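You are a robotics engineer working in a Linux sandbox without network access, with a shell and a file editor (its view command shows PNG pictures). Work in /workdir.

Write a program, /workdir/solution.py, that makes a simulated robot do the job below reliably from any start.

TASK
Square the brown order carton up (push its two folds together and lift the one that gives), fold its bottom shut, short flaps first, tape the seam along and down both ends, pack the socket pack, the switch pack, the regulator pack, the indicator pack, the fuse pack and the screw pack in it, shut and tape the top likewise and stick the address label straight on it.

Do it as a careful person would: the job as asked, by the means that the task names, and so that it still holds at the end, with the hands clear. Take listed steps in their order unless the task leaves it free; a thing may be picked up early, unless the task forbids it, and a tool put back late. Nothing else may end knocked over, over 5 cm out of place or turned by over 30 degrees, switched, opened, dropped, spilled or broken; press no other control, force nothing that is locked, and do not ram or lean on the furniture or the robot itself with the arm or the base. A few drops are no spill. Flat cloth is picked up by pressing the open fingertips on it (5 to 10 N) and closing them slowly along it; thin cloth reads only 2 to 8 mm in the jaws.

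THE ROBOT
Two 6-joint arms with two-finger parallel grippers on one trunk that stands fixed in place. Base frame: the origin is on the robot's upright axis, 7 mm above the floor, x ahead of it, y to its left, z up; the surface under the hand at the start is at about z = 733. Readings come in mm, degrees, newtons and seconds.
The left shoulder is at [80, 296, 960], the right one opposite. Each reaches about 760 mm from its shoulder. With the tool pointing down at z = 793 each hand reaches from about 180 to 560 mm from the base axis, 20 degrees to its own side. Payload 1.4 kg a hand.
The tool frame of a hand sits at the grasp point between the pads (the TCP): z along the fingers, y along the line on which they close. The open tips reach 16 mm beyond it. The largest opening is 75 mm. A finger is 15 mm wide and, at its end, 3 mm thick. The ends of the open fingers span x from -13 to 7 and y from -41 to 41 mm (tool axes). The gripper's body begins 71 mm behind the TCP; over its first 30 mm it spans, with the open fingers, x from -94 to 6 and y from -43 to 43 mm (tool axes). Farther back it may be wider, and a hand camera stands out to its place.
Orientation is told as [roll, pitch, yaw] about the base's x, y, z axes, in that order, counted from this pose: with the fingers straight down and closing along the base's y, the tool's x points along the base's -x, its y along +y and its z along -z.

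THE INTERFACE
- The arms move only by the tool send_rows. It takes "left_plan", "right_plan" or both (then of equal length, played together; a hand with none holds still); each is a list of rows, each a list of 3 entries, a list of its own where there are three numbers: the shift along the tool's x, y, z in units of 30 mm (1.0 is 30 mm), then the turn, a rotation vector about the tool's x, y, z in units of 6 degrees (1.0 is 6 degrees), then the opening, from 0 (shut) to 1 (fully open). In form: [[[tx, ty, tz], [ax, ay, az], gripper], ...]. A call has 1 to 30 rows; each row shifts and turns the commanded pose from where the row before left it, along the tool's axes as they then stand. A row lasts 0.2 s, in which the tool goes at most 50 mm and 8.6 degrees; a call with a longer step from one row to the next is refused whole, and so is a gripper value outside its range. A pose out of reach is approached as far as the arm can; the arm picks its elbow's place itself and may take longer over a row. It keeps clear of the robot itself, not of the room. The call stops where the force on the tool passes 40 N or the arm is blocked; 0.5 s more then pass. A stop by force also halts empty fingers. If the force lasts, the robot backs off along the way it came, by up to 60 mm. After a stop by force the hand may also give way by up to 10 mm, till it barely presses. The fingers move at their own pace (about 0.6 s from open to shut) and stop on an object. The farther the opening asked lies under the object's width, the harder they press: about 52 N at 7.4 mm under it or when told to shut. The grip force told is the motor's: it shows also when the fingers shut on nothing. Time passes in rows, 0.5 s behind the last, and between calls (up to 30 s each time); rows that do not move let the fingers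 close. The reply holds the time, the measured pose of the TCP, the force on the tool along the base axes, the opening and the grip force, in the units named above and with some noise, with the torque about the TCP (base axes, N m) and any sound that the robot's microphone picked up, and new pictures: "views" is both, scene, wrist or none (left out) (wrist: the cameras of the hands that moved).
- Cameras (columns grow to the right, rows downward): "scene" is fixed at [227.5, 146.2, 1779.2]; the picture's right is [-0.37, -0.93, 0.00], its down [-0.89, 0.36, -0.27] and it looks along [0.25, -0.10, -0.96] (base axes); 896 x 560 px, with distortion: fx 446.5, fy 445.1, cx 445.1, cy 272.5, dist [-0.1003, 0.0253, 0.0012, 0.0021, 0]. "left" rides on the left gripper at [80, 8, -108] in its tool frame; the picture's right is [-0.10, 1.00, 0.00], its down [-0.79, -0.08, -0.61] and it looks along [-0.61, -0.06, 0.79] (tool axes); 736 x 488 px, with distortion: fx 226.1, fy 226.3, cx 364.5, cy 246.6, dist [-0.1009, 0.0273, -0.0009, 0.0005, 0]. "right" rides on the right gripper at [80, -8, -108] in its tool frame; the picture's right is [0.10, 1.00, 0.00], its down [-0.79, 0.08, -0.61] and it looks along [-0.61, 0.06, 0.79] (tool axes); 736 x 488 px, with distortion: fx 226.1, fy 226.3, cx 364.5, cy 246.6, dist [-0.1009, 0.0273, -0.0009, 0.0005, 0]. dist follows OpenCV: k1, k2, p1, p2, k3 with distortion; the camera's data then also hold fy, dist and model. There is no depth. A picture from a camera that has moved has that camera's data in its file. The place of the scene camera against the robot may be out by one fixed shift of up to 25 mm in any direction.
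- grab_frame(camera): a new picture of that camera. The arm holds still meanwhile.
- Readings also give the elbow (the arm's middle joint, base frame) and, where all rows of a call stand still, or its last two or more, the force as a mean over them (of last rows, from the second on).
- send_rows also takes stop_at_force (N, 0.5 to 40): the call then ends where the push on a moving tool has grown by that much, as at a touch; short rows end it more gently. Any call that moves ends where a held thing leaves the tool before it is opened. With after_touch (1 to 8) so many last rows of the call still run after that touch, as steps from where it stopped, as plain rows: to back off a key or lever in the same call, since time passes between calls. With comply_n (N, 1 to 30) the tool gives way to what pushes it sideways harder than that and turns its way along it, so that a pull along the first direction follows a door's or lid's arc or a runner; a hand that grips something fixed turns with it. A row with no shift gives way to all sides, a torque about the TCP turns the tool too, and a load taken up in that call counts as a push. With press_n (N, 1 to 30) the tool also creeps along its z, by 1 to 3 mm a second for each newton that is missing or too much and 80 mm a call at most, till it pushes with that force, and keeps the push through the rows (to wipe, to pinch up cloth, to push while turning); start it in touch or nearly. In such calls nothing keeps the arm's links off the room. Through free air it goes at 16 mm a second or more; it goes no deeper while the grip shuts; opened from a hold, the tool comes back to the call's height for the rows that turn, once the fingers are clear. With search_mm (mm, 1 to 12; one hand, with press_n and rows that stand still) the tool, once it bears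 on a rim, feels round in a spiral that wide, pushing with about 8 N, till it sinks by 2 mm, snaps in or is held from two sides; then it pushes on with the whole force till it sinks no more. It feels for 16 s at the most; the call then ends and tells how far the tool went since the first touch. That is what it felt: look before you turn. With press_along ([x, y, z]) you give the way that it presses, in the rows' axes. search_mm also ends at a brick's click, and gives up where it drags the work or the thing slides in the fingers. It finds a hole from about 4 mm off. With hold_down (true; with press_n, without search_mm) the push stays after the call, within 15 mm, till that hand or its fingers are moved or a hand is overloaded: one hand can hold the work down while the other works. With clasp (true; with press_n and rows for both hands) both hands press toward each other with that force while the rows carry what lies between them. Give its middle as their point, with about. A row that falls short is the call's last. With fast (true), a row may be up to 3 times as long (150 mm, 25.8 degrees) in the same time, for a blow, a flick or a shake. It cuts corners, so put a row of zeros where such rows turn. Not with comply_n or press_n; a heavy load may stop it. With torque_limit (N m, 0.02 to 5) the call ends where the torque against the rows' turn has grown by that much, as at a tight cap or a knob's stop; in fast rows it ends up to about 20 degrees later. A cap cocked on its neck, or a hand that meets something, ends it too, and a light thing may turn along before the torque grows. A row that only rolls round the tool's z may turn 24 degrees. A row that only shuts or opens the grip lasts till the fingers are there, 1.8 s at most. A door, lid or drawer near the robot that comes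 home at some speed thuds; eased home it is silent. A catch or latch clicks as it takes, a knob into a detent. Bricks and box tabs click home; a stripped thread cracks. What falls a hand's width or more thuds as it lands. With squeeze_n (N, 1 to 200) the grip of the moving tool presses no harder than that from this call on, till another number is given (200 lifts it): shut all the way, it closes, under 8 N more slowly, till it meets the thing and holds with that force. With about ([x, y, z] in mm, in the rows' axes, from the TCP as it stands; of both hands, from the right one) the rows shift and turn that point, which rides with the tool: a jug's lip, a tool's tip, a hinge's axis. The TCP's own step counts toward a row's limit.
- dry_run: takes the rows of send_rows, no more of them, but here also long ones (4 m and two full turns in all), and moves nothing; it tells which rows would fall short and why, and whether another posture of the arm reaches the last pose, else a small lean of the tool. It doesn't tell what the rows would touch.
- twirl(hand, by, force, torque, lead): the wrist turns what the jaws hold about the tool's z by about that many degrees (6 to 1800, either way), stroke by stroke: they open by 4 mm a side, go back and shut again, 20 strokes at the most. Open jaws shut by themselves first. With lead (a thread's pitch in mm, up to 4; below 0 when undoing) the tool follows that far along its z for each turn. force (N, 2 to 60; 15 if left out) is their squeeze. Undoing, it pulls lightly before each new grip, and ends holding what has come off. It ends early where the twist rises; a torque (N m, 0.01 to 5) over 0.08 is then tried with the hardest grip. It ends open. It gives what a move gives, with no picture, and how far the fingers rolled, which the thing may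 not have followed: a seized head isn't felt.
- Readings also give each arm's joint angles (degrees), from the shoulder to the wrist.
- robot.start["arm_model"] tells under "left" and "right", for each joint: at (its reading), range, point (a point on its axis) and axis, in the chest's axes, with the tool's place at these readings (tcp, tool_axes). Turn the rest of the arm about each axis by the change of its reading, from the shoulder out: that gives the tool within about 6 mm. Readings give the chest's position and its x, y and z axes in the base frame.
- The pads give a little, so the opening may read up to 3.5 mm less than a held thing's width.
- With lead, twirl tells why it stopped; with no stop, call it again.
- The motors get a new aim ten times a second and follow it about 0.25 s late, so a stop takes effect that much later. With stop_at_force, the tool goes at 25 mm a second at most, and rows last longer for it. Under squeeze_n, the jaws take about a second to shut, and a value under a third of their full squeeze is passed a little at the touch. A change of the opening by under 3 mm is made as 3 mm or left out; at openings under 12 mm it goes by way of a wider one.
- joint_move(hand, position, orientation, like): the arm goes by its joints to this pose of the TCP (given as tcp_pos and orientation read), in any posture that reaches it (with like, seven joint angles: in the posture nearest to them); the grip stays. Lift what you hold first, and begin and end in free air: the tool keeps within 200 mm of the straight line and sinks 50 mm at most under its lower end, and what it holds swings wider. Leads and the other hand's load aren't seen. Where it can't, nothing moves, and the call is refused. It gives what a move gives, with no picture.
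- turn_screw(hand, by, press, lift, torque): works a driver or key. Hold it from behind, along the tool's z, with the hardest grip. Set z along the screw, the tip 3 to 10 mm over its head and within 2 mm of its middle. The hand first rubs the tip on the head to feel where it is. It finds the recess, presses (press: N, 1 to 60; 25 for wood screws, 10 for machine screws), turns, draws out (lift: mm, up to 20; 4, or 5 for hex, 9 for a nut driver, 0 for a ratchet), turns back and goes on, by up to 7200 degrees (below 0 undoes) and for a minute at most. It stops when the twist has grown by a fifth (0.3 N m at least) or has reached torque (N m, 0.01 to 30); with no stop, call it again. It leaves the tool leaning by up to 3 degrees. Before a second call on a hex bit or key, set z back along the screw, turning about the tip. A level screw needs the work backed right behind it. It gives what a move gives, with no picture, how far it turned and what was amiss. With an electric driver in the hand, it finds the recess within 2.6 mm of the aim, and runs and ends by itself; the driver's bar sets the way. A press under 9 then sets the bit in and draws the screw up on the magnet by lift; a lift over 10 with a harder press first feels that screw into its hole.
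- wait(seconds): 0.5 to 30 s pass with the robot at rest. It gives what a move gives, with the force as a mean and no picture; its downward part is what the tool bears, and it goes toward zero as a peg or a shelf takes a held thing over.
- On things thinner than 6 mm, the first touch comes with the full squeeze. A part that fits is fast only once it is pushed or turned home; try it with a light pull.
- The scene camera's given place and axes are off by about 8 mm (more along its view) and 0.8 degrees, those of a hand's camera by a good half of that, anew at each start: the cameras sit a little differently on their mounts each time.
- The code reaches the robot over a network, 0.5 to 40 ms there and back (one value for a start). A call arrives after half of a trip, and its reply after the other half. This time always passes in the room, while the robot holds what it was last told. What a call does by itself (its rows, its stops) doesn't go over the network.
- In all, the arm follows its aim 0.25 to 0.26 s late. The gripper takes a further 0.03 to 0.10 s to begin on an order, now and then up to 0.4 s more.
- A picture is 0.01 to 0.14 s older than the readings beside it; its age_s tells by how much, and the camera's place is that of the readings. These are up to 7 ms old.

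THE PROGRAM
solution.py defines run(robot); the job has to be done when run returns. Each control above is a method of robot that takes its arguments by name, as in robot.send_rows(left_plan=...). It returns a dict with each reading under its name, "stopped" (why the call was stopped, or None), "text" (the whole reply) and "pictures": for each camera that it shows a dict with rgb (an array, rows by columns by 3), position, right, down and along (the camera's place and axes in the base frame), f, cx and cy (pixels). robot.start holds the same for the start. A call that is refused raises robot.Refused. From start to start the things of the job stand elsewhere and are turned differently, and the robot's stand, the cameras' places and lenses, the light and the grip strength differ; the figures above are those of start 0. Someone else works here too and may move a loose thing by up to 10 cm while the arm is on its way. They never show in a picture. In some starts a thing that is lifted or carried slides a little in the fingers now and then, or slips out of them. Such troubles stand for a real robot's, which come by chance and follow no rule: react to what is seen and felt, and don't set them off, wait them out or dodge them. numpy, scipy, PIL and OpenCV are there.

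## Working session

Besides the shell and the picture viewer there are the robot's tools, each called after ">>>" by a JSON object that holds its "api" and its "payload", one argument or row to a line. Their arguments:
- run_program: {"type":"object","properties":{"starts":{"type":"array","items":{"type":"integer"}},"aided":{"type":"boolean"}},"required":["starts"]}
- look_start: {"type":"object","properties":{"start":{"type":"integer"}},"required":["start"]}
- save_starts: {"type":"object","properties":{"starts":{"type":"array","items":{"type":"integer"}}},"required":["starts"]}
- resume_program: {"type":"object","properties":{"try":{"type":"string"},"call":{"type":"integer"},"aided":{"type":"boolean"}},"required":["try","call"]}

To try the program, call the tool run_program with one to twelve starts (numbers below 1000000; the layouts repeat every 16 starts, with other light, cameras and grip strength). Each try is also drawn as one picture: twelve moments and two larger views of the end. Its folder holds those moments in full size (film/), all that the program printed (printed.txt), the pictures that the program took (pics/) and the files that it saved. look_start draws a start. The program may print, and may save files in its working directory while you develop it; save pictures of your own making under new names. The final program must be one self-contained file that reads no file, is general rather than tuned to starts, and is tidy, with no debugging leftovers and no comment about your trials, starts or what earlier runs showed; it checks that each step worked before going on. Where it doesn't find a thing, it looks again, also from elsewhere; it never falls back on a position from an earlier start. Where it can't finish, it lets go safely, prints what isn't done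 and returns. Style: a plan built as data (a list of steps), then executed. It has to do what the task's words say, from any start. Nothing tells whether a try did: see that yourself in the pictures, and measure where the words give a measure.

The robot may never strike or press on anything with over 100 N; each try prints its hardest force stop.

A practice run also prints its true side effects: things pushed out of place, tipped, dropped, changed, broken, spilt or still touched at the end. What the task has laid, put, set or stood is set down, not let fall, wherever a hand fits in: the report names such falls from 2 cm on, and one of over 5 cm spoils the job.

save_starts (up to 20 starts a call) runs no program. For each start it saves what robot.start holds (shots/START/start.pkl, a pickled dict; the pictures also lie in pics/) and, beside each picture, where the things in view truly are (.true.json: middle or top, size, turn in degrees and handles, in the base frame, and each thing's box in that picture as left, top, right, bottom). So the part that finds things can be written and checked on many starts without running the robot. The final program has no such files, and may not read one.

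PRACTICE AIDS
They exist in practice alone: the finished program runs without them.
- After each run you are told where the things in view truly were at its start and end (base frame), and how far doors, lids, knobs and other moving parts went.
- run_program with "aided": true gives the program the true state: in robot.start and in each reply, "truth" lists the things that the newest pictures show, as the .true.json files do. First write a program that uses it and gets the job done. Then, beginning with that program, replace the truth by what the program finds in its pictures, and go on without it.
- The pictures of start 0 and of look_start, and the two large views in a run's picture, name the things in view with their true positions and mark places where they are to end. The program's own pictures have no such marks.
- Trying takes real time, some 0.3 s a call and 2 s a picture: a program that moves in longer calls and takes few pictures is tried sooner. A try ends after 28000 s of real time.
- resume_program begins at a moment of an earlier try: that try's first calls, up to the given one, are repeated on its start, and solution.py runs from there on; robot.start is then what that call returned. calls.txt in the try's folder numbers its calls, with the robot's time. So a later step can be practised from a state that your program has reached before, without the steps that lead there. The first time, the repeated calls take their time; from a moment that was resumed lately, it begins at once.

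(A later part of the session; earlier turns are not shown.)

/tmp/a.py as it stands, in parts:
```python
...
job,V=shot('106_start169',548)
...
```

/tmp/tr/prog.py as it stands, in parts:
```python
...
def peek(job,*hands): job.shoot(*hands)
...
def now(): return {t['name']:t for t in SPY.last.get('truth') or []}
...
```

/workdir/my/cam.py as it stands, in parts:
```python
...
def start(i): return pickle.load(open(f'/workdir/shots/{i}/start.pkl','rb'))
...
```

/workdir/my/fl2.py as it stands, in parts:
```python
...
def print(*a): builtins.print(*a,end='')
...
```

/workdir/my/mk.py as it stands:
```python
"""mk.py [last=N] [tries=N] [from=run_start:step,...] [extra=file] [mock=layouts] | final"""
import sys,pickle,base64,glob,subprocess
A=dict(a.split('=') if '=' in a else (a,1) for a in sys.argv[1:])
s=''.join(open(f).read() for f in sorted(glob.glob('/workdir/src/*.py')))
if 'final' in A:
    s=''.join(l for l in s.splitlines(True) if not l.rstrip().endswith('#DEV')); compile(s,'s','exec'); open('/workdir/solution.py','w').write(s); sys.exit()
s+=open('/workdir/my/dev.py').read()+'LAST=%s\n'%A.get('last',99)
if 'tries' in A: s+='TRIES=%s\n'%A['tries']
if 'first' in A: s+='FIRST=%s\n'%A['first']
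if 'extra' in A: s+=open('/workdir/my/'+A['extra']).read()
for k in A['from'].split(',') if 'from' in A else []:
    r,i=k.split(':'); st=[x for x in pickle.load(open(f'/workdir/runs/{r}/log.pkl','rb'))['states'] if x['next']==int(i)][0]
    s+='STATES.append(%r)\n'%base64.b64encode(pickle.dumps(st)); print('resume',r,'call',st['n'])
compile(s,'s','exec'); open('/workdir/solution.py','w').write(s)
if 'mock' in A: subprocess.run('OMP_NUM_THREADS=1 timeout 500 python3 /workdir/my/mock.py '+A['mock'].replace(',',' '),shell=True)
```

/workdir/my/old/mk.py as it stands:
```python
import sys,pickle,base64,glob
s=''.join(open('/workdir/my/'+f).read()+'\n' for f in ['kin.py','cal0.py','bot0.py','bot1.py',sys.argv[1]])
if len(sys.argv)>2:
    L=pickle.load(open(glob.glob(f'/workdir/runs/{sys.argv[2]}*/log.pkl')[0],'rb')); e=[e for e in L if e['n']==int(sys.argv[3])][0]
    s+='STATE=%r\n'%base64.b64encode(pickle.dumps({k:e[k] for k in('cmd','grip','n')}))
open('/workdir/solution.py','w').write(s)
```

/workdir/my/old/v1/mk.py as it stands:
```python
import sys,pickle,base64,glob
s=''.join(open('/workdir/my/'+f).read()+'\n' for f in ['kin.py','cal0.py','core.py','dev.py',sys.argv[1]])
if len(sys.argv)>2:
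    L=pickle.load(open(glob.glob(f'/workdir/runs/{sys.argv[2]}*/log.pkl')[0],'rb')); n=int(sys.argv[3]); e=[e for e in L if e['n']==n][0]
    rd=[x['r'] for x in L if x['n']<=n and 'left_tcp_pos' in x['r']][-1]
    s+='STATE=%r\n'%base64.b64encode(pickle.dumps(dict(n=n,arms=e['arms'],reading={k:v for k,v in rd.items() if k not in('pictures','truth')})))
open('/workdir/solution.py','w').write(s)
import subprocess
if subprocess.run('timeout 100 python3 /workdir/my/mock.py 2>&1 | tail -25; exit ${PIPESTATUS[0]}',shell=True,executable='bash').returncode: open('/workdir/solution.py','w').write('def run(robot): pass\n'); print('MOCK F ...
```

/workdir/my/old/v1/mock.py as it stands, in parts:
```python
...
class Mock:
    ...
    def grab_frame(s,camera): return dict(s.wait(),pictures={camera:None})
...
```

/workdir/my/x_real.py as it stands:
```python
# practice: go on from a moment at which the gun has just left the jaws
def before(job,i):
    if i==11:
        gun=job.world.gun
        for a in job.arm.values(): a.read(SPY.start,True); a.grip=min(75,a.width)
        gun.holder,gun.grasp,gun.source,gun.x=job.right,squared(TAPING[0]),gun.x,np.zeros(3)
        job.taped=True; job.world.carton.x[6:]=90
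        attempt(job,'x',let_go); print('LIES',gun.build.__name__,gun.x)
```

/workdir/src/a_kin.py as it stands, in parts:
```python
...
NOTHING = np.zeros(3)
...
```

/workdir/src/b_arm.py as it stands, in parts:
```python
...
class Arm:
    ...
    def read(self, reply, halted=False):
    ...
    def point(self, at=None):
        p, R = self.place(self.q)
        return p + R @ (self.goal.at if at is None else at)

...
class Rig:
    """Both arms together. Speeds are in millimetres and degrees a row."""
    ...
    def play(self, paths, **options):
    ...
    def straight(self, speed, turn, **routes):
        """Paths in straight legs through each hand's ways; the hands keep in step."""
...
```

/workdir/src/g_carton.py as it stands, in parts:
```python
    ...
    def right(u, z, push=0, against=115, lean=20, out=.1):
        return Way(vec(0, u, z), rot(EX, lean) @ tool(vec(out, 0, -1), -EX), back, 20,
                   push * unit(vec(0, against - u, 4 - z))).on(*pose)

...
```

View /workdir/runs/132_start273/film.png

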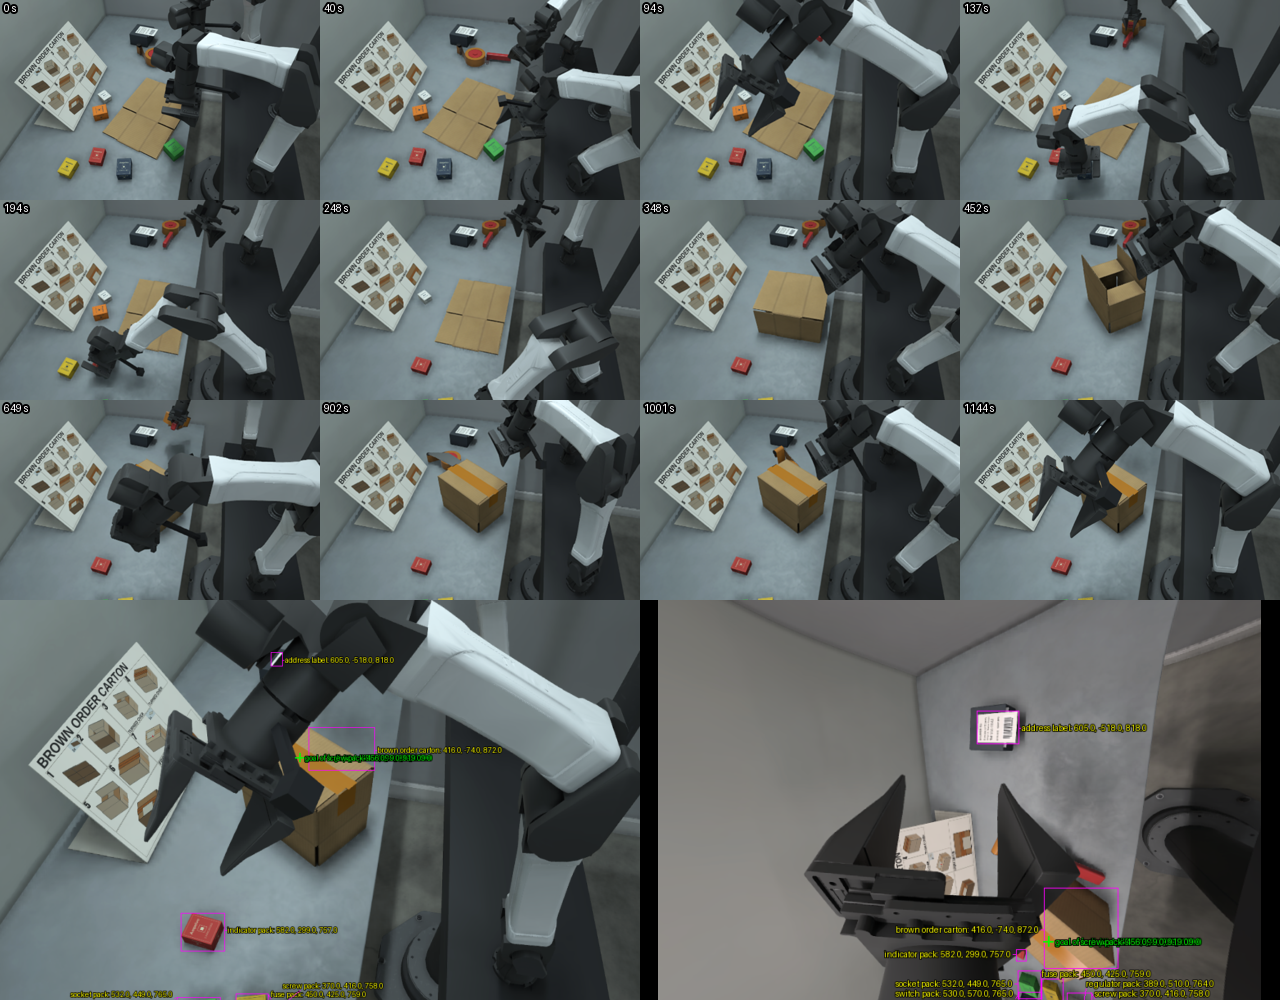

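```bash
cd /workdir && ls runs/132_start273/pics | grep png | tr '\n' ' ' | cut -c1-1500; echo; python3 - <<'E'
import cv2,glob,numpy as np
fs=sorted(glob.glob('/workdir/runs/132_start273/pics/*right.png'))
print(len(fs))
sel=fs[14:22]
ims=[cv2.resize(cv2.imread(f),(490,325)) for f in sel]
for im,f in zip(ims,sel): cv2.putText(im,f.split('/')[-1],(5,20),0,.6,(0,255,255),2)
cv2.imwrite('/workdir/my/m.png',np.vstack([np.hstack(ims[i:i+4]) for i in (0,4)]))
E
```

```text
442_left.png 442_right.png 444_left.png 444_right.png 446_left.png 446_right.png 448_left.png 448_right.png 451_right.png 456_right.png 458_left.png 458_right.png 460_left.png 460_right.png 462_left.png 462_right.png 464_left.png 464_right.png 466_right.png 468_left.png 468_right.png 475_left.png 475_right.png 477_left.png 477_right.png 479_left.png 479_right.png 481_left.png 481_right.png 483_right.png 493_left.png 493_right.png 495_left.png 495_right.png 497_left.png 497_right.png 499_left.png 499_right.png 501_right.png 503_left.png 503_right.png 505_left.png 505_right.png 507_left.png 507_right.png 509_left.png 509_right.png 515_left.png 515_right.png 518_left.png 518_right.png 520_left.png 520_right.png 522_left.png 522_right.png 524_right.png 526_left.png 526_right.png 528_left.png 528_right.png 530_left.png 530_right.png 532_left.png 532_right.png 538_left.png 538_right.png 541_left.png 541_right.png 543_left.png 543_right.png 545_left.png 545_right.png 547_right.png 549_left.png 549_right.png 551_left.png 551_right.png 553_left.png 553_right.png 555_left.png 555_right.png 561_left.png 561_right.png 563_left.png 563_right.png 565_left.png 565_right.png 568_left.png 568_right.png 570_right.png 572_left.png 572_right.png 574_left.png 574_right.png 576_left.png 576_right.png 578_left.png 578_right.png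 

53
```

View /workdir/my/m.png

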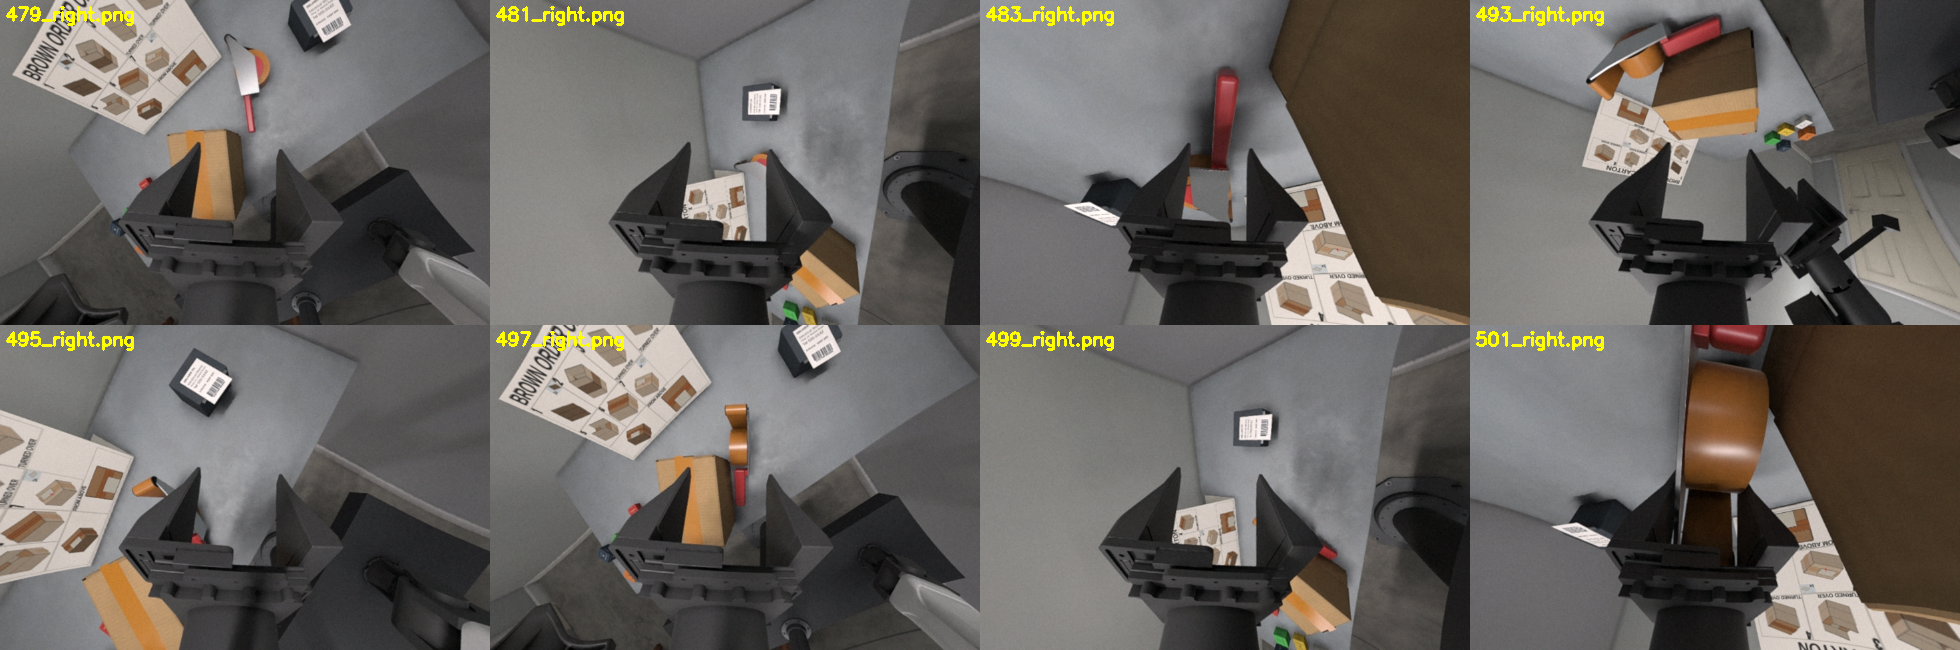

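```bash
cd /workdir && sed -n 55,100p src/d_world.py; sed -n 100,240p src/d_world.py; sed -n 135,215p src/c_see.py
```

```text
    solid = block(-100, 85, -LONG, LONG, 0, 2 * WIDE)
    return [("brown", solid + (solid[..., 2:] - WIDE) * cs(opening)[0] * EY)]


# The carton's shape, and what shapes it at first, after each quarter turn away from the robot.
STANCES = [(lying_carton, (90,)), (partial(standing_carton, UPTURNED_RIM), (90, 0, 0, 0, 0)),
           (tipped_carton, (90,)), (partial(standing_carton, UPRIGHT_RIM), (90, 0, 0, 0, 0))]
LYING, UPTURNED, TIPPED, UPRIGHT = range(4)
GUN_BULK = [(-45, 0, 30, 16), (-10, 0, 30, 16), (103, 0, 30, 28), (153, 0, 30, 28), (103, 50, 30, 28),
            (153, 50, 30, 28), (195, -15, 27, 25), (233, -33, 15, 14), (233, -33, 45, 14)]


def gun_shape():
    """The tape gun on its side, from the middle of its handle: head, roll, hub and handle."""
    return [(None, prism([(50, -30), (247, -45), (247, -19), (150, 50)], 0, 54)),
            ("amber", prism(disc(128.5, 25, 53), 5.5, 54.5)), ("scarlet", prism(disc(128.5, 25, 33), 54, 55)),
            ("scarlet", block(-59.5, 67, -10, 10, 15, 44.5))]


def overturned_gun():
    """The tape gun on its other side, where its grey plate hides much of the roll."""
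    head, roll, _, handle = gun_shape()
    plate = "grey", prism([(55, -30), (240, -42), (240, -25), (175, 28), (58, 28)], 0, 2)
    return [(colour, (solid * (1, -1, -1) + 55 * EZ)[::-1, ::-1]) for colour, solid in (head, roll, plate, handle)]


def feeder_shape():
    """The feeder, from the middle of its label, whose free end lies towards -x."""
    return [(None, block(-33, 85, -60, 60, 0, 75)), ("white", block(-57, 57, -38, 38, 75.4, 75.5))]


def board_shape():
    """The board with the instructions, from the middle of its foot."""
    return [("white", block(0, 2, -211, 211, 6, 307) @ rot(EY, 30).T)]


class World:
    """Where the things are, as far as the hands' cameras have shown."""

    def __init__(self, arms):
        self.arms, self.level, self.grey, self.limits = arms, 741.0, {}, colours()
        self.carton, self.stance = Thing("carton", self, lying_carton, (0, 0, 0, 2)), LYING
        self.gun = Thing("tape gun", self, gun_shape, weight=(4.5, vec(115, 15, 26)), bulk=GUN_BULK)
        self.feeder = Thing("label feeder", self, feeder_shape)
        self.board = Thing("board", self, board_shape)
        self.packs = [Thing(name, self, pack_builds(name)[0], weight=(.8, z / 2 * EZ),
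        self.packs = [Thing(name, self, pack_builds(name)[0], weight=(.8, z / 2 * EZ),
                            bulk=[(i * (x / 2 - 11), j * (y / 2 - 11), 14, 14) for i in (-1, 1) for j in (-1, 1)])
                      for name, (_, (x, y, z)) in PACKS.items()]
        self.things = [self.carton, self.gun, self.feeder, *self.packs]
        self.corner, self.loose, self.stances = NOTHING, (), ()

    def pose(self, x):
        return vec(x[0], x[1], self.level), rot(EZ, x[2])

    def tabletop(self, *bounds):
        """A block in the axes of the table, counted from its near left corner."""
        origin, axes = self.pose(self.corner)
        return origin + block(*bounds) @ axes.T

    def brinks(self):
        return [self.tabletop(-500, 0, -1800, 200), self.tabletop(-500, 900, -20, 400)]

    def solids(self, *without):
        standing = [thing for thing in (*self.things, self.board) if thing not in without and thing.holder is None]
        return [self.tabletop(-600, 900, -TABLE - 300, -TABLE, 0, 900),
                *(solid for thing in standing for _, solid in thing.parts())]

    def learn_colours(self, views):
        spots = GRID[65:165:2, 80:330:2] + self.level * EZ
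        for hand, arm in self.arms.items():
            own = [view for view in views if view.arm is arm]
            tint = np.median([view.tint() for view in own], 0)
            shades = np.vstack([lookup(view.rgb, pixels)[lookup(view.free, pixels) > .9]
                                for view in own for pixels in [view.project(spots)]]) / tint
            self.grey[hand] = tint * np.median(shades.max(1)[shades.min(1) > .75 * shades.max(1)])
        self.balance(views)
        green, brown = (np.median(hue_image(np.vstack([view.rgb[view.mask[colour] > 0][::9] / view.grey
                                                       for view in views])[None])[0], 0) for colour in ("green", "brown"))
        self.limits = colours(float(np.clip(green[0] - 119, -9, 9)), float(brown[1]))
        self.balance(views)

    def balance(self, views):
        for view in views:
            view.balance(self.grey[view.arm.hand], self.limits)
        return views

    def adjust(self, residuals, x, spread, noise, rounds):
        """Fits both arms' trims together with some further unknowns."""
        left, right = self.arms.values()

        def whole(y):
            left.trim, right.trim = y[:21].copy(), y[21:42].copy()
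            return residuals(y[42:])

        y, _ = solve(whole, np.concatenate([left.trim, right.trim, x]), np.concatenate([TRIM_SPREAD, TRIM_SPREAD, spread]),
                     noise, rounds, np.concatenate([TRIM, TRIM, x]))
        return y[42:]

    def trim_roughly(self, views):
        marks = [landmark(views, colour) for colour in ("green", "yellow", "red", "orange")]

        def residuals(x):
            poses = {view: view.pose() for view in views}
            return 226 * np.concatenate([unit((point - poses[view][0]) @ poses[view][1]) - ray
                                         for point, (_, sights) in zip(x.reshape(-1, 3), marks) for view, ray in sights])

        x = np.concatenate([point for point, _ in marks])
        for noise in (15, 4):
            x = self.adjust(residuals, x, np.tile((60, 60, 8), len(marks)), noise, 3)

    def trim_finely(self, views, things, radii):
        for radius in radii:
            matches = [(view, k, match) for view in views for k, thing in enumerate(things)
                       for match, _ in [edges(view, thing, self.things, radius)] if len(match[0])]

            def residuals(x):
                self.level, halos = x[-1], x[3::4]
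                for thing, values in zip(things, x[:-1].reshape(-1, 4)):
                    thing.x[:3] = values[:3]
                poses, corners = {view: view.pose() for view in views}, [thing.corners() for thing in things]
                return np.concatenate([misses(poses[view], corners[k], match) - halos[k]
                                       for view, k, match in matches])

            x = vec(*np.ravel([(*thing.x[:3], 0) for thing in things]), self.level)
            self.adjust(residuals, x, vec(*(20, 20, 10, .2) * len(things), 20), max(.8, radius / 5), 2)

    def spot(self, thing, views, known, exact=True):
        """Searches the whole table for a thing, away from those known; gives how well it fits."""
        allowed = np.ones(GRID.shape[:2], np.uint8)
        for other in known:
            for _, solid in other.parts() if other is not thing else ():
                paint(allowed, solid, 0)
        paint(allowed, np.vstack([self.board.corners(), self.board.corners() + 400 * EX]), 0)
        layers = {colour: self.level + solid[..., 2].max() for colour, solid in thing.build(*thing.x[3:]) if colour in views[0].mask}
        yaws = range(-180, 180, 6) if thing is self.gun else range(-90, 90, 6)
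        places, fits = search(thing, views, layers, yaws, cv2.erode(allowed, np.ones((7, 7)))), []
        thing.x[:3] = places[0]
        if not exact:
            return None
        turns = (0, 90) if thing in self.packs else (0, 180) if thing.build is overturned_gun and len(views) > 2 else (0,)
        for place in places:
            for turn in turns:
                thing.x[:3] = place + turn * EZ
                fits.append((refine(thing, views, known), list(thing.x)))
        fit, thing.x[:] = max(fits)
        return fit

    def seek(self, thing, views):
        """The same, on each of the faces that the thing may lie on."""
        fits, builds = [], [thing.build]
        if len(views) > 2 and thing is not self.feeder:
            builds = [gun_shape, overturned_gun] if thing is self.gun else pack_builds(thing.name)
        for k, build in enumerate(builds):
            thing.build = build
            fits.append((self.spot(thing, views, self.things) - .04 * bool(k), k, list(thing.x)))
        fit, k, thing.x[:] = max(fits)
        thing.build = builds[k]
        return fit

    def find_board(self, views):
        """Fits the board, beginning where its brown drawings show."""
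        def fit(x, y):
            self.board.x = vec(x - 55, y, 0)
            return refine(self.board, views, [], (24, 24, 20, 16, 12, 6, 3), vec(90, 90, 10)), self.board.x

        chart = cv2.blur(overhead(views, "brown", self.level + 90), (95, 45)) * (GRID[..., 0] > 620)
        places = [GRID.reshape(-1, 3)[chart.argmax(), :2], *itertools.product((770, 670, 870), range(-300, 401, 100))]
        self.board.x = first_good(itertools.starmap(fit, places), .6)[1]

    def find_corner(self, views):
        """The table's near edge and its ends: the lines along which the picture changes most."""
        chart = np.log(overhead(views, "white", self.level) + .2)
        middles = np.array([thing.corners().mean(0) for thing in self.things])

        def contrast(point, inward, span):
            if ((middles - point) @ inward).min() < 15:
                return -np.inf
            line = point + np.arange(*span, 12)[:, None] * cross(EZ, inward)
            inner, outer = lookup(chart, np.array([np.maximum(line, (140, -999, 0)) + side * inward - GRID[0, 0]
                                                   for side in (4, -4)])[..., 1::-1] / CELL) * 255
            return np.clip(inner - outer, -.1, .15).sum()

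        _, near, yaw = max((contrast(near * EX, heading(yaw), (-450, 650)), near, yaw)
                           for near in range(150, 460, 3) for yaw in np.arange(-22, 22, .5))
        along = heading(yaw + 90)
        ends = [near * EX + ((middles - near * EX) @ along).min() * along - spare * along for spare in range(190, 320, 3)]
    return [(a, b) if cross(rays[a], rays[b]) @ rays.mean(0) < 0 else (b, a) for i in range(n)
            for a, b, other in ((i, (i + 1) % n, n), (n + i, n + (i + 1) % n, n + 1), (i, n + i, (i - 1) % n))
            if front[i] != front[other]]


def edges(view, thing, things, radius):
    """Where the thing's outline truly runs: the two corners of each edge and a ray that touches it.
    Also gives the number of outline points that were in sight."""
    eye, found, first, tried = view.pose()[0], [np.zeros((0, 5))], 0, 0
    parts = thing.parts()
    hiding = [faces(solid) for other in things if other is not thing for _, solid in other.parts()]
    for colour, solid in parts:
        corners, start = solid.reshape(-1, 3), first
        first += len(corners)
        spots = [(i, j, t) for i, j in outline(solid, eye) for length in [norm(corners[i] - corners[j])] if length > 8
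                 for t in np.linspace(0, 1, int(length / (5 + length / 30)) + 2)[1:-1]]
        if colour not in view.mask or not spots:
            continue
        i, j, t = map(np.array, zip(*spots))
        along = corners[j] - corners[i]
        points = corners[i] + t[:, None] * along
        outward = np.cross(along, points - eye)
        outward *= (np.sign(((points - corners.mean(0)) * outward).sum(1)) / np.linalg.norm(outward, axis=1))[:, None]
        pixels = view.project(points)
        keep = lookup(view.free, pixels[None])[0] > .5
        if not keep.any():
            continue
        for planes in hiding + [faces(other) for shade, other in parts if shade and other is not solid]:
            keep &= ~pierced(planes, eye, points + 2 * outward - eye)
        tried += keep.sum()
        normals = (view.project(points + along * 1e-3) - pixels)[:, ::-1] * (1, -1)
        normals *= (np.sign(((view.project(points + outward) - pixels) * normals).sum(1))
                    / (np.linalg.norm(normals, axis=1) + 1e-12))[:, None]
        scale = np.clip(np.linalg.norm(points - eye, axis=1, keepdims=True) / 226, .25, 1)
        good, true = crossings(view, colour, pixels, normals, round(radius / scale.mean()))
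        found.append(np.column_stack([start + i, start + j, scale * view.rays(true)])[keep & good])
    found = np.vstack(found)
    return (found[:, 0].astype(int), found[:, 1].astype(int), found[:, 2:]), tried


def crossings(view, colour, pixels, normals, radius):
    """Along each normal: whether the colour gives way to something grey, and exactly where."""
    steps = np.arange(-radius - 4, radius + 4.1, .5)
    lines = pixels[:, None] + steps[:, None] * normals[:, None]
    total = np.cumsum(lookup(view.mask[colour], lines), 1)
    drop = (2 * total[:, 8:-8] - total[:, 2:-14] - total[:, 14:-2]) / 6 * (1 - .004 * abs(steps[8:-8]))
    near = np.take_along_axis(lines, (drop.argmax(1)[:, None] + np.arange(1, 16))[..., None], 1)
    shades = lookup(view.rgb, near) / view.grey
    inside, outside = shades[:, :3].mean(1), shades[:, -3:].mean(1) + 1e-6
    good = (drop.max(1) > (.08 if colour == "white" else .7)) & (lookup(view.free, near).min(1) > .5)
    telling = inside - outside
    telling -= .95 * outside * ((telling * outside).sum(1) / (outside ** 2).sum(1))[:, None]
    share = np.einsum("nkc,nc->nk", shades[:, 2:-2] - outside[:, None], telling)
    share = np.clip(share / (((inside - outside) * telling).sum(1)[:, None] + 1e-9), 0, 1)
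    return good & (outside.min(1) > .68 * outside.max(1)), near[:, 2] + normals * (share.sum(1)[:, None] / 2 - .25)


def misses(pose, corners, match):
    """How far the matched rays pass outside their edges: in pixels or, from close by, in millimetres."""
    (eye, axes), (i, j, rays) = pose, match
    normals = np.cross(corners[i] - eye, corners[j] - eye)
    return 226 * (normals * (rays @ axes.T)).sum(1) / np.linalg.norm(normals, axis=1)


def refine(thing, views, things, radii=(8, 4, 3), spread=vec(15, 15, 10)):
    """Fits the thing to its outlines; gives the share of the outline that agrees."""
    start = thing.x.copy()
    for radius in radii:
        found = [(view.pose(), *edges(view, thing, things, radius)) for view in views]

        def residuals(x):
            corners = thing.corners(x)
            return np.concatenate([misses(pose, corners, match) for pose, match, _ in found])

        thing.x, r = solve(residuals, thing.x, spread, max(.8, radius / 5), centre=start)
    return float(np.exp(-r * r / 3).sum() / (15 + sum(tried for *_, tried in found)))


def cover(thing, views, colour, steps):
    """Shifts, turns and folds a large thing until it covers the most of its colour and the least else."""
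    worth = [cv2.resize(2 * view.mask[colour].astype(np.float32) - view.free, None, fx=.25, fy=.25,
```

```bash
cd /workdir && cp my/x_real.py my/x_real2.py && cat >> my/x_real2.py <<'E'
_move=Rig.move
def move(job,speed=30,turn=6,**routes):
    if (speed,turn)!=(10,3): return _move(job,speed,turn,**routes)
    path=job.straight(speed,turn,**routes)['right']
    for k in range(0,len(path),5):
        job.play({'right':path[k:k+5]}); peek(job,'right'); t=now().get('red tape gun',{})
        print('swing',k,job.right.point(),round(-57*math.asin(job.right.goal.R[2,2])),SPY.last['right_finger_force'],job.right.width,t.get('centre'),t.get('foot_top_z'))
Rig.move=move
E
python3 my/mk.py from=127_start273:11 last=11 tries=2 extra=x_real2.py
```

```text
resume 127_start273 call 218
```

>>> {"api": "resume_program", "payload": {
  "try": "126_start273",
  "call": 389,
  "aided": true
}}

```text
start 273: the program ran to its end; ended at 873 s after 23 calls; force stops 0; side effects: do gun is still touched; picture: runs/133_start273/film.png
truly, at the start (base frame, mm): brown order carton middle [482.0, 87.0, 745.0], turned -107.0 degrees; socket pack middle [334.0, 183.0, 765.0], turned -130.0 degrees; brown order carton inside top [437.0, 101.0, 822.0], turned -107.0 degrees; switch pack middle [494.0, 296.0, 765.0], turned -165.0 degrees; regulator pack middle [672.0, 69.0, 764.0], turned 118.0 degrees; indicator pack middle [610.0, 266.0, 757.0], turned -176.0 degrees; fuse pack middle [698.0, 334.0, 759.0], turned 173.0 degrees; screw pack middle [688.0, -26.0, 758.0], turned -125.0 degrees; address label middle [605.0, -518.0, 818.0], turned -98.0 degrees; brown order carton left bottom flap middle [408.0, 146.0, 751.0], turned to 0.0 degrees (shut 90.0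, open 0.0); brown order carton front bottom flap middle [394.0, 114.0, 745.0], turned to 0.0 degrees (shut 90.0, open 0.0); brown order carton back bottom flap middle [350.0, -29.0, 754.0], turned to 0.0 degrees (shut 90.0, open 0.0); brown order carton back wall middle [438.0, -56.0, 754.0], turned to 178.0 degrees (shut 90.0, open 0.0); brown order carton left wall middle [492.0, 121.0, 751.0], turned to 2.0 degrees (shut 90.0, open 0.0); brown order carton back top flap middle [525.0, -83.0, 754.0], turned to 0.0 degrees (shut 90.0, open 0.0); brown order carton left top flap middle [576.0, 95.0, 751.0], turned to 0.0 degrees (shut 90.0, open 0.0)
truly, at the end (base frame, mm): brown order carton middle [415.0, -75.0, 872.0], turned -32.0 degrees; socket pack middle [532.0, 449.0, 765.0], turned 108.0 degrees; brown order carton inside top [455.0, -10.0, 919.0], turned -32.0 degrees; switch pack middle [530.0, 570.0, 765.0], turned 119.0 degrees; regulator pack middle [389.0, 510.0, 764.0], turned 123.0 degrees; indicator pack middle [582.0, 299.0, 757.0], turned -94.0 degrees; fuse pack middle [450.0, 425.0, 759.0], turned -162.0 degrees; screw pack middle [370.0, 416.0, 758.0], turned -69.0 degrees; address label middle [605.0, -518.0, 818.0], turned -98.0 degrees; red tape gun middle [426.0, -385.0, 772.0], turned -91.0 degrees; label feeder middle [631.0, -522.0, 781.0], turned -98.0 degrees
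truly, parts that move: brown order carton left bottom flap turns from 90 (shut) to 0 (open) degrees: 0 at the start, 0 to 93.3 on the way, 93.3 at the end; brown order carton front bottom flap turns from 90 (shut) to 0 (open) degrees: 0 at the start, 0 to 90.3 on the way, 90.3 at the end; brown order carton back bottom flap turns from 90 (shut) to 0 (open) degrees: 0 at the start, 0 to 90.3 on the way, 90.3 at the end; brown order carton back wall turns from 90 (shut) to 0 (open) degrees: 178 at the start, 92.6 to 178 on the way, 92.6 at the end; brown order carton left wall turns from 90 (shut) to 0 (open) degrees: 2 at the start, 2 to 87.4 on the way, 87.4 at the end; brown order carton back top flap turns from 90 (shut) to 0 (open) degrees: 0 at the start, 0 to 0 on the way, 0 at the end; brown order carton left top flap turns from 90 (shut) to 0 (open) degrees: 0 at the start, 0 to 0 on the way, -0 at the end; brown order carton right wall turns from 90 (shut) to 0 (open) degrees: 87.4 at the start, 87.4 to 87.4 on the way, 87.4 at the end
```

```bash
cd /workdir && cut -c1-190 runs/133_start273/out.txt | grep -v '!ease' | tail -n +14 | head -50
```

```text
241 == end t872 real 35
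```

```bash
cd /workdir && cut -c1-190 runs/133_start273/out.txt; cat runs/133_start273/printed.txt | head
```

```text
218 resumed -291.7 [array([-84, -256, 37]), array([-117, 274, 150])]
218 == 11 tape the bottom seam t823 real 0
224    down [2 -0 2] held err [216 98 2]
224 x: the tape gun has slipped
224 LIES gun_shape [0 0 0]
224   !coax [0 0 0] [39 10 0] -15
227    see tape [0 0 0] d [0 0 0] 0.00 held err [-84 -103 -107] 
229    see tape [1 9 -6] d [1 9 -6] 0.03 held err [-55 118 306] 
235    see tape [0 0 0] d [0 0 0] 0.00 held err [85 320 308] 
235 tape the bottom seam: the tape gun is nowhere to be seen
241    down [1 -2 2] held err [217 98 2]
241 tape the bottom seam: the tape gun has slipped
241 FAILED
241 == end t872 real 35
```

View /workdir/runs/133_start273/film.png

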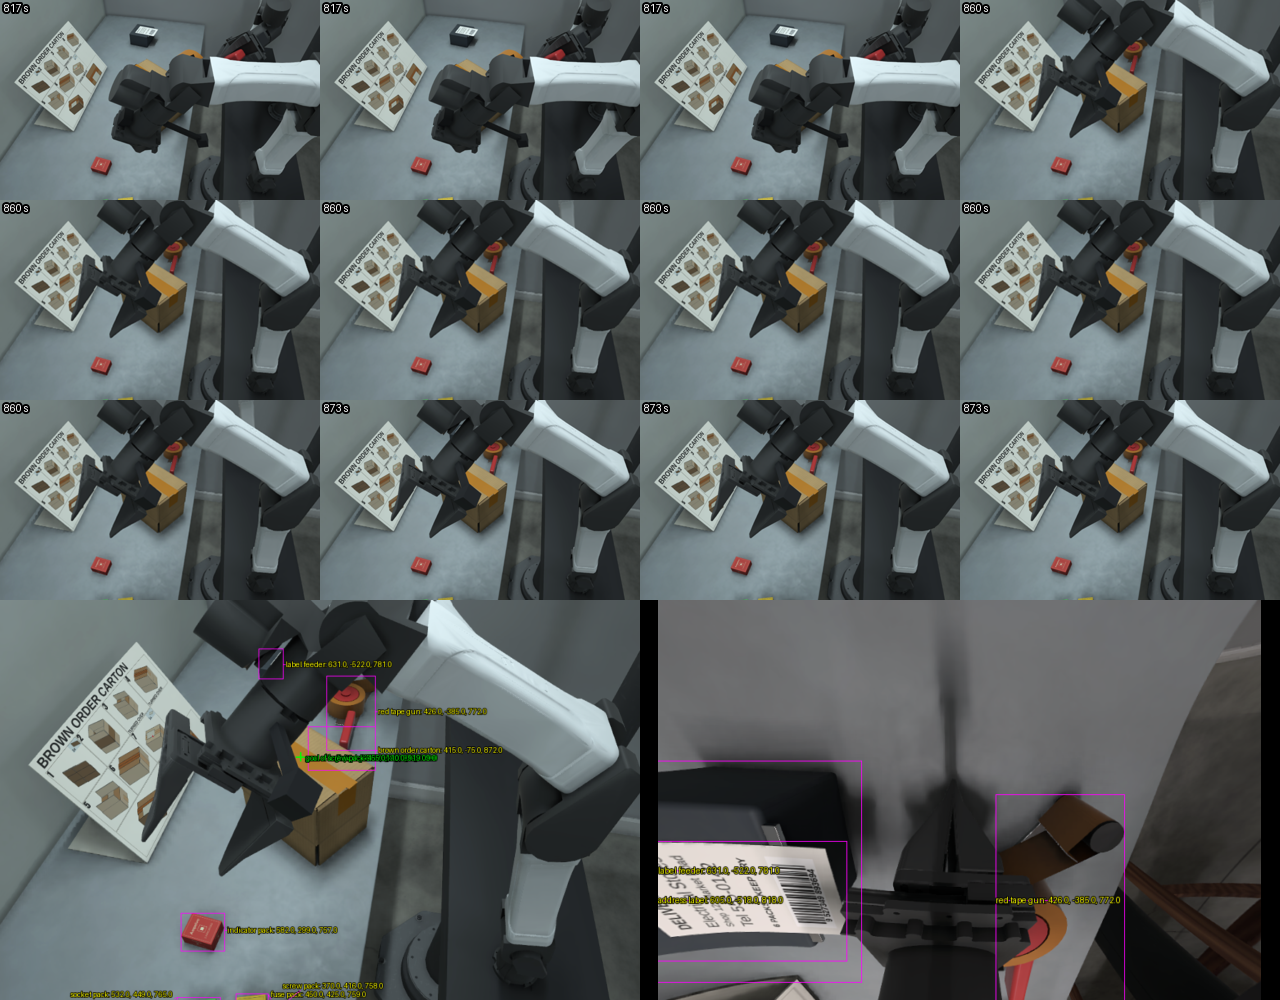

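```bash
cd /workdir && cat > my/x_peek.py <<'E'
def before(job,i):
    for a in job.arm.values(): a.read(SPY.start,True); a.grip=0
    print(SPY.start['text'][:1500])
    r=SPY.grab_frame(camera='right'); print([t for t in r.get('truth') or [] if 'gun' in t['name']])
    r=SPY.grab_frame(camera='scene'); r=SPY.grab_frame(camera='left')
    print(job.right.point(NOTHING),100*job.right.goal.R.T)
    raise SystemExit
E
python3 my/mk.py from=127_start273:11 last=11 tries=2 extra=x_peek.py
```

```text
resume 127_start273 call 218
```

>>> {"api": "resume_program", "payload": {
  "try": "126_start273",
  "call": 389,
  "aided": true
}}

```text
start 273: the program crashed; ended at 824 s after 3 calls; force stops 0; side effects: do gun is still touched; picture: runs/134_start273/film.png
truly, at the start (base frame, mm): brown order carton middle [482.0, 87.0, 745.0], turned -107.0 degrees; socket pack middle [334.0, 183.0, 765.0], turned -130.0 degrees; brown order carton inside top [437.0, 101.0, 822.0], turned -107.0 degrees; switch pack middle [494.0, 296.0, 765.0], turned -165.0 degrees; regulator pack middle [672.0, 69.0, 764.0], turned 118.0 degrees; indicator pack middle [610.0, 266.0, 757.0], turned -176.0 degrees; fuse pack middle [698.0, 334.0, 759.0], turned 173.0 degrees; screw pack middle [688.0, -26.0, 758.0], turned -125.0 degrees; address label middle [605.0, -518.0, 818.0], turned -98.0 degrees; brown order carton left bottom flap middle [408.0, 146.0, 751.0], turned to 0.0 degrees (shut 90.0, open 0.0); brown order carton front bottom flap middle [394.0, 114.0, 745.0], turned to 0.0 degrees (shut 90.0, open 0.0); brown order carton back bottom flap middle [350.0, -29.0, 754.0], turned to 0.0 degrees (shut 90.0, open 0.0); brown order carton back wall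 middle [438.0, -56.0, 754.0], turned to 178.0 degrees (shut 90.0, open 0.0); brown order carton left wall middle [492.0, 121.0, 751.0], turned to 2.0 degrees (shut 90.0, open 0.0); brown order carton back top flap middle [525.0, -83.0, 754.0], turned to 0.0 degrees (shut 90.0, open 0.0); brown order carton left top flap middle [576.0, 95.0, 751.0], turned to 0.0 degrees (shut 90.0, open 0.0)
truly, at the end (base frame, mm): brown order carton middle [415.0, -75.0, 872.0], turned -32.0 degrees; socket pack middle [532.0, 449.0, 765.0], turned 108.0 degrees; brown order carton inside top [455.0, -10.0, 919.0], turned -32.0 degrees; switch pack middle [530.0, 570.0, 765.0], turned 119.0 degrees; regulator pack middle [389.0, 510.0, 764.0], turned 123.0 degrees; indicator pack middle [582.0, 299.0, 757.0], turned -94.0 degrees; fuse pack middle [450.0, 425.0, 759.0], turned -162.0 degrees; screw pack middle [370.0, 416.0, 758.0], turned -69.0 degrees; address label middle [605.0, -518.0, 818.0], turned -98.0 degrees; red tape gun middle [437.0, -446.0, 926.0], turned -92.0 degrees; label feeder middle [631.0, -522.0, 781.0], turned -98.0 degrees; brown order carton front bottom flap middle [435.0, -43.0, 925.0], turned to 90.3 degrees (shut 90.0, open 0.0); brown order carton right wall middle [553.0, -71.0, 872.0], turned to 87.4 degrees (shut 90.0, open 0.0); brown order carton right bottom flap middle [521.0, -50.0, 920.0], turned to 91.8 degrees (shut 90.0, open 0.0); brown order carton left bottom flap middle [395.0, 26.0, 919.0], turned to 93.3 degrees (shut 90.0, open 0.0); brown order carton left wall middle [363.0, 47.0, 872.0], turned to 87.4 degrees (shut 90.0, open 0.0)
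truly, parts that move: brown order carton left bottom flap turns from 90 (shut) to 0 (open) degrees: 0 at the start, 0 to 93.3 on the way, 93.3 at the end; brown order carton front bottom flap turns from 90 (shut) to 0 (open) degrees: 0 at the start, 0 to 90.3 on the way, 90.3 at the end; brown order carton back bottom flap turns from 90 (shut) to 0 (open) degrees: 0 at the start, 0 to 0 on the way, 0 at the end; brown order carton back wall turns from 90 (shut) to 0 (open) degrees: 178 at the start, 178 to 178 on the way, 178 at the end; brown order carton left wall turns from 90 (shut) to 0 (open) degrees: 2 at the start, 2 to 87.4 on the way, 87.4 at the end; brown order carton back top flap turns from 90 (shut) to 0 (open) degrees: 0 at the start, 0 to 0 on the way, 0 at the end; brown order carton left top flap turns from 90 (shut) to 0 (open) degrees: 0 at the start, 0 to 0 on the way, 0 at the end; brown order carton right wall turns from 90 (shut) to 0 (open) degrees: 87.4 at the start, 87.4 to 87.4 on the way, 87.4 at the end
Traceback (most recent call last):
  File "solution.py", line 2636, in run
    print('== end t%d real %d'%(SPY.last['time'],time.time()-t0)); pickle.dump(dict(states=saved,shots=SPY.log),open('log.pkl','wb'))
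                                ~~~~~~~~^^^^^^^^
KeyError: 'time'
```

```bash
cd /workdir && cut -c1-600 runs/134_start273/out.txt | grep -v left_; ls runs/134_start273/pics; ls runs/126_start273/pics | grep right.png | tr '\n' ' ' | cut -c400-1500
```

```text
218 resumed -291.7 [array([-84, -256, 37]), array([-116, 275, 150])]
218 == 11 tape the bottom seam t823 real 0
218 time: 823.5
right_tcp_pos: [426.6, -383.6, 955.4]
right_orientation: [-16.9, -1.2, 85.7]
right_contact_force: [-1.3, 0.1, -5.0]
right_ft_torque: [0.35, 0.01, -0.02]
right_grip_width: 21.8
right_finger_force: 55.4
right_joint angles: [-7.0, 7.1, 0.0, 104.8, 51.2, 88.1, -92.2]
right_elbow: [111.9, -306.0, 1222.0]
right joints allow a turn about the tool's z of: [220.0, -20.0]
chest position: [0.1, 0.1, 960.0]
chest axes: [[1.0, 0.0, -0.0001], [0.0, 1.0, 0.0001], [0.0001, -0.0001, 1.0]]
219 [{'name': 'red tape gun', 'centre': [437.0, -446.0, 926.0], 'size': [307.0, 125.0, 58.0], 'yaw': -92.0, 'tilt': 26, 'foot_top_z': [829.0, 1023.0], 'handles': [[424.0, -357.0, 957.0]]}]
221 [423 -380 949] [[-11 -99 -6]
 [-97 12 -22]
 [23 4 -97]]
438_right.json
438_right.png
439_scene.json
439_scene.png
440_left.json
440_left.png
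ht.png 340_right.png 342_right.png 344_right.png 346_right.png 348_right.png 358_right.png 360_right.png 370_right.png 441_right.png 443_right.png 445_right.png 447_right.png 450_right.png 452_right.png 454_right.png 456_right.png 458_right.png 464_right.png 466_right.png 468_right.png 470_right.png 473_right.png 475_right.png 477_right.png 479_right.png 481_right.png 487_right.png 489_right.png 491_right.png 493_right.png 496_right.png 498_right.png 500_right.png 502_right.png 504_right.png 510_right.png 512_right.png 514_right.png 516_right.png 518_right.png 521_right.png 523_right.png 525_right.png 527_right.png 533_right.png 535_right.png 537_right.png 539_right.png 
```

```bash
cd /workdir && ls runs/126_start273/pics | grep right.png | tr '\n' ' ' | cut -c1-420; python3 - <<'E'
import cv2,glob,numpy as np
sel=['runs/126_start273/pics/370_right.png','runs/134_start273/pics/438_right.png','runs/134_start273/pics/439_scene.png']
ims=[cv2.resize(cv2.imread(f),(600,400)) for f in sel]
for im,f in zip(ims,sel): cv2.putText(im,f.split('/')[-1],(5,20),0,.6,(0,255,255),2)
cv2.imwrite('/workdir/my/m.png',np.hstack(ims))
E
```

```text
000_right.png 004_right.png 006_right.png 009_right.png 011_right.png 014_right.png 016_right.png 019_right.png 021_right.png 024_right.png 026_right.png 029_right.png 031_right.png 034_right.png 036_right.png 039_right.png 060_right.png 088_right.png 095_right.png 150_right.png 163_right.png 192_right.png 200_right.png 221_right.png 227_right.png 231_right.png 255_right.png 257_right.png 266_right.png 340_right.png 
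```

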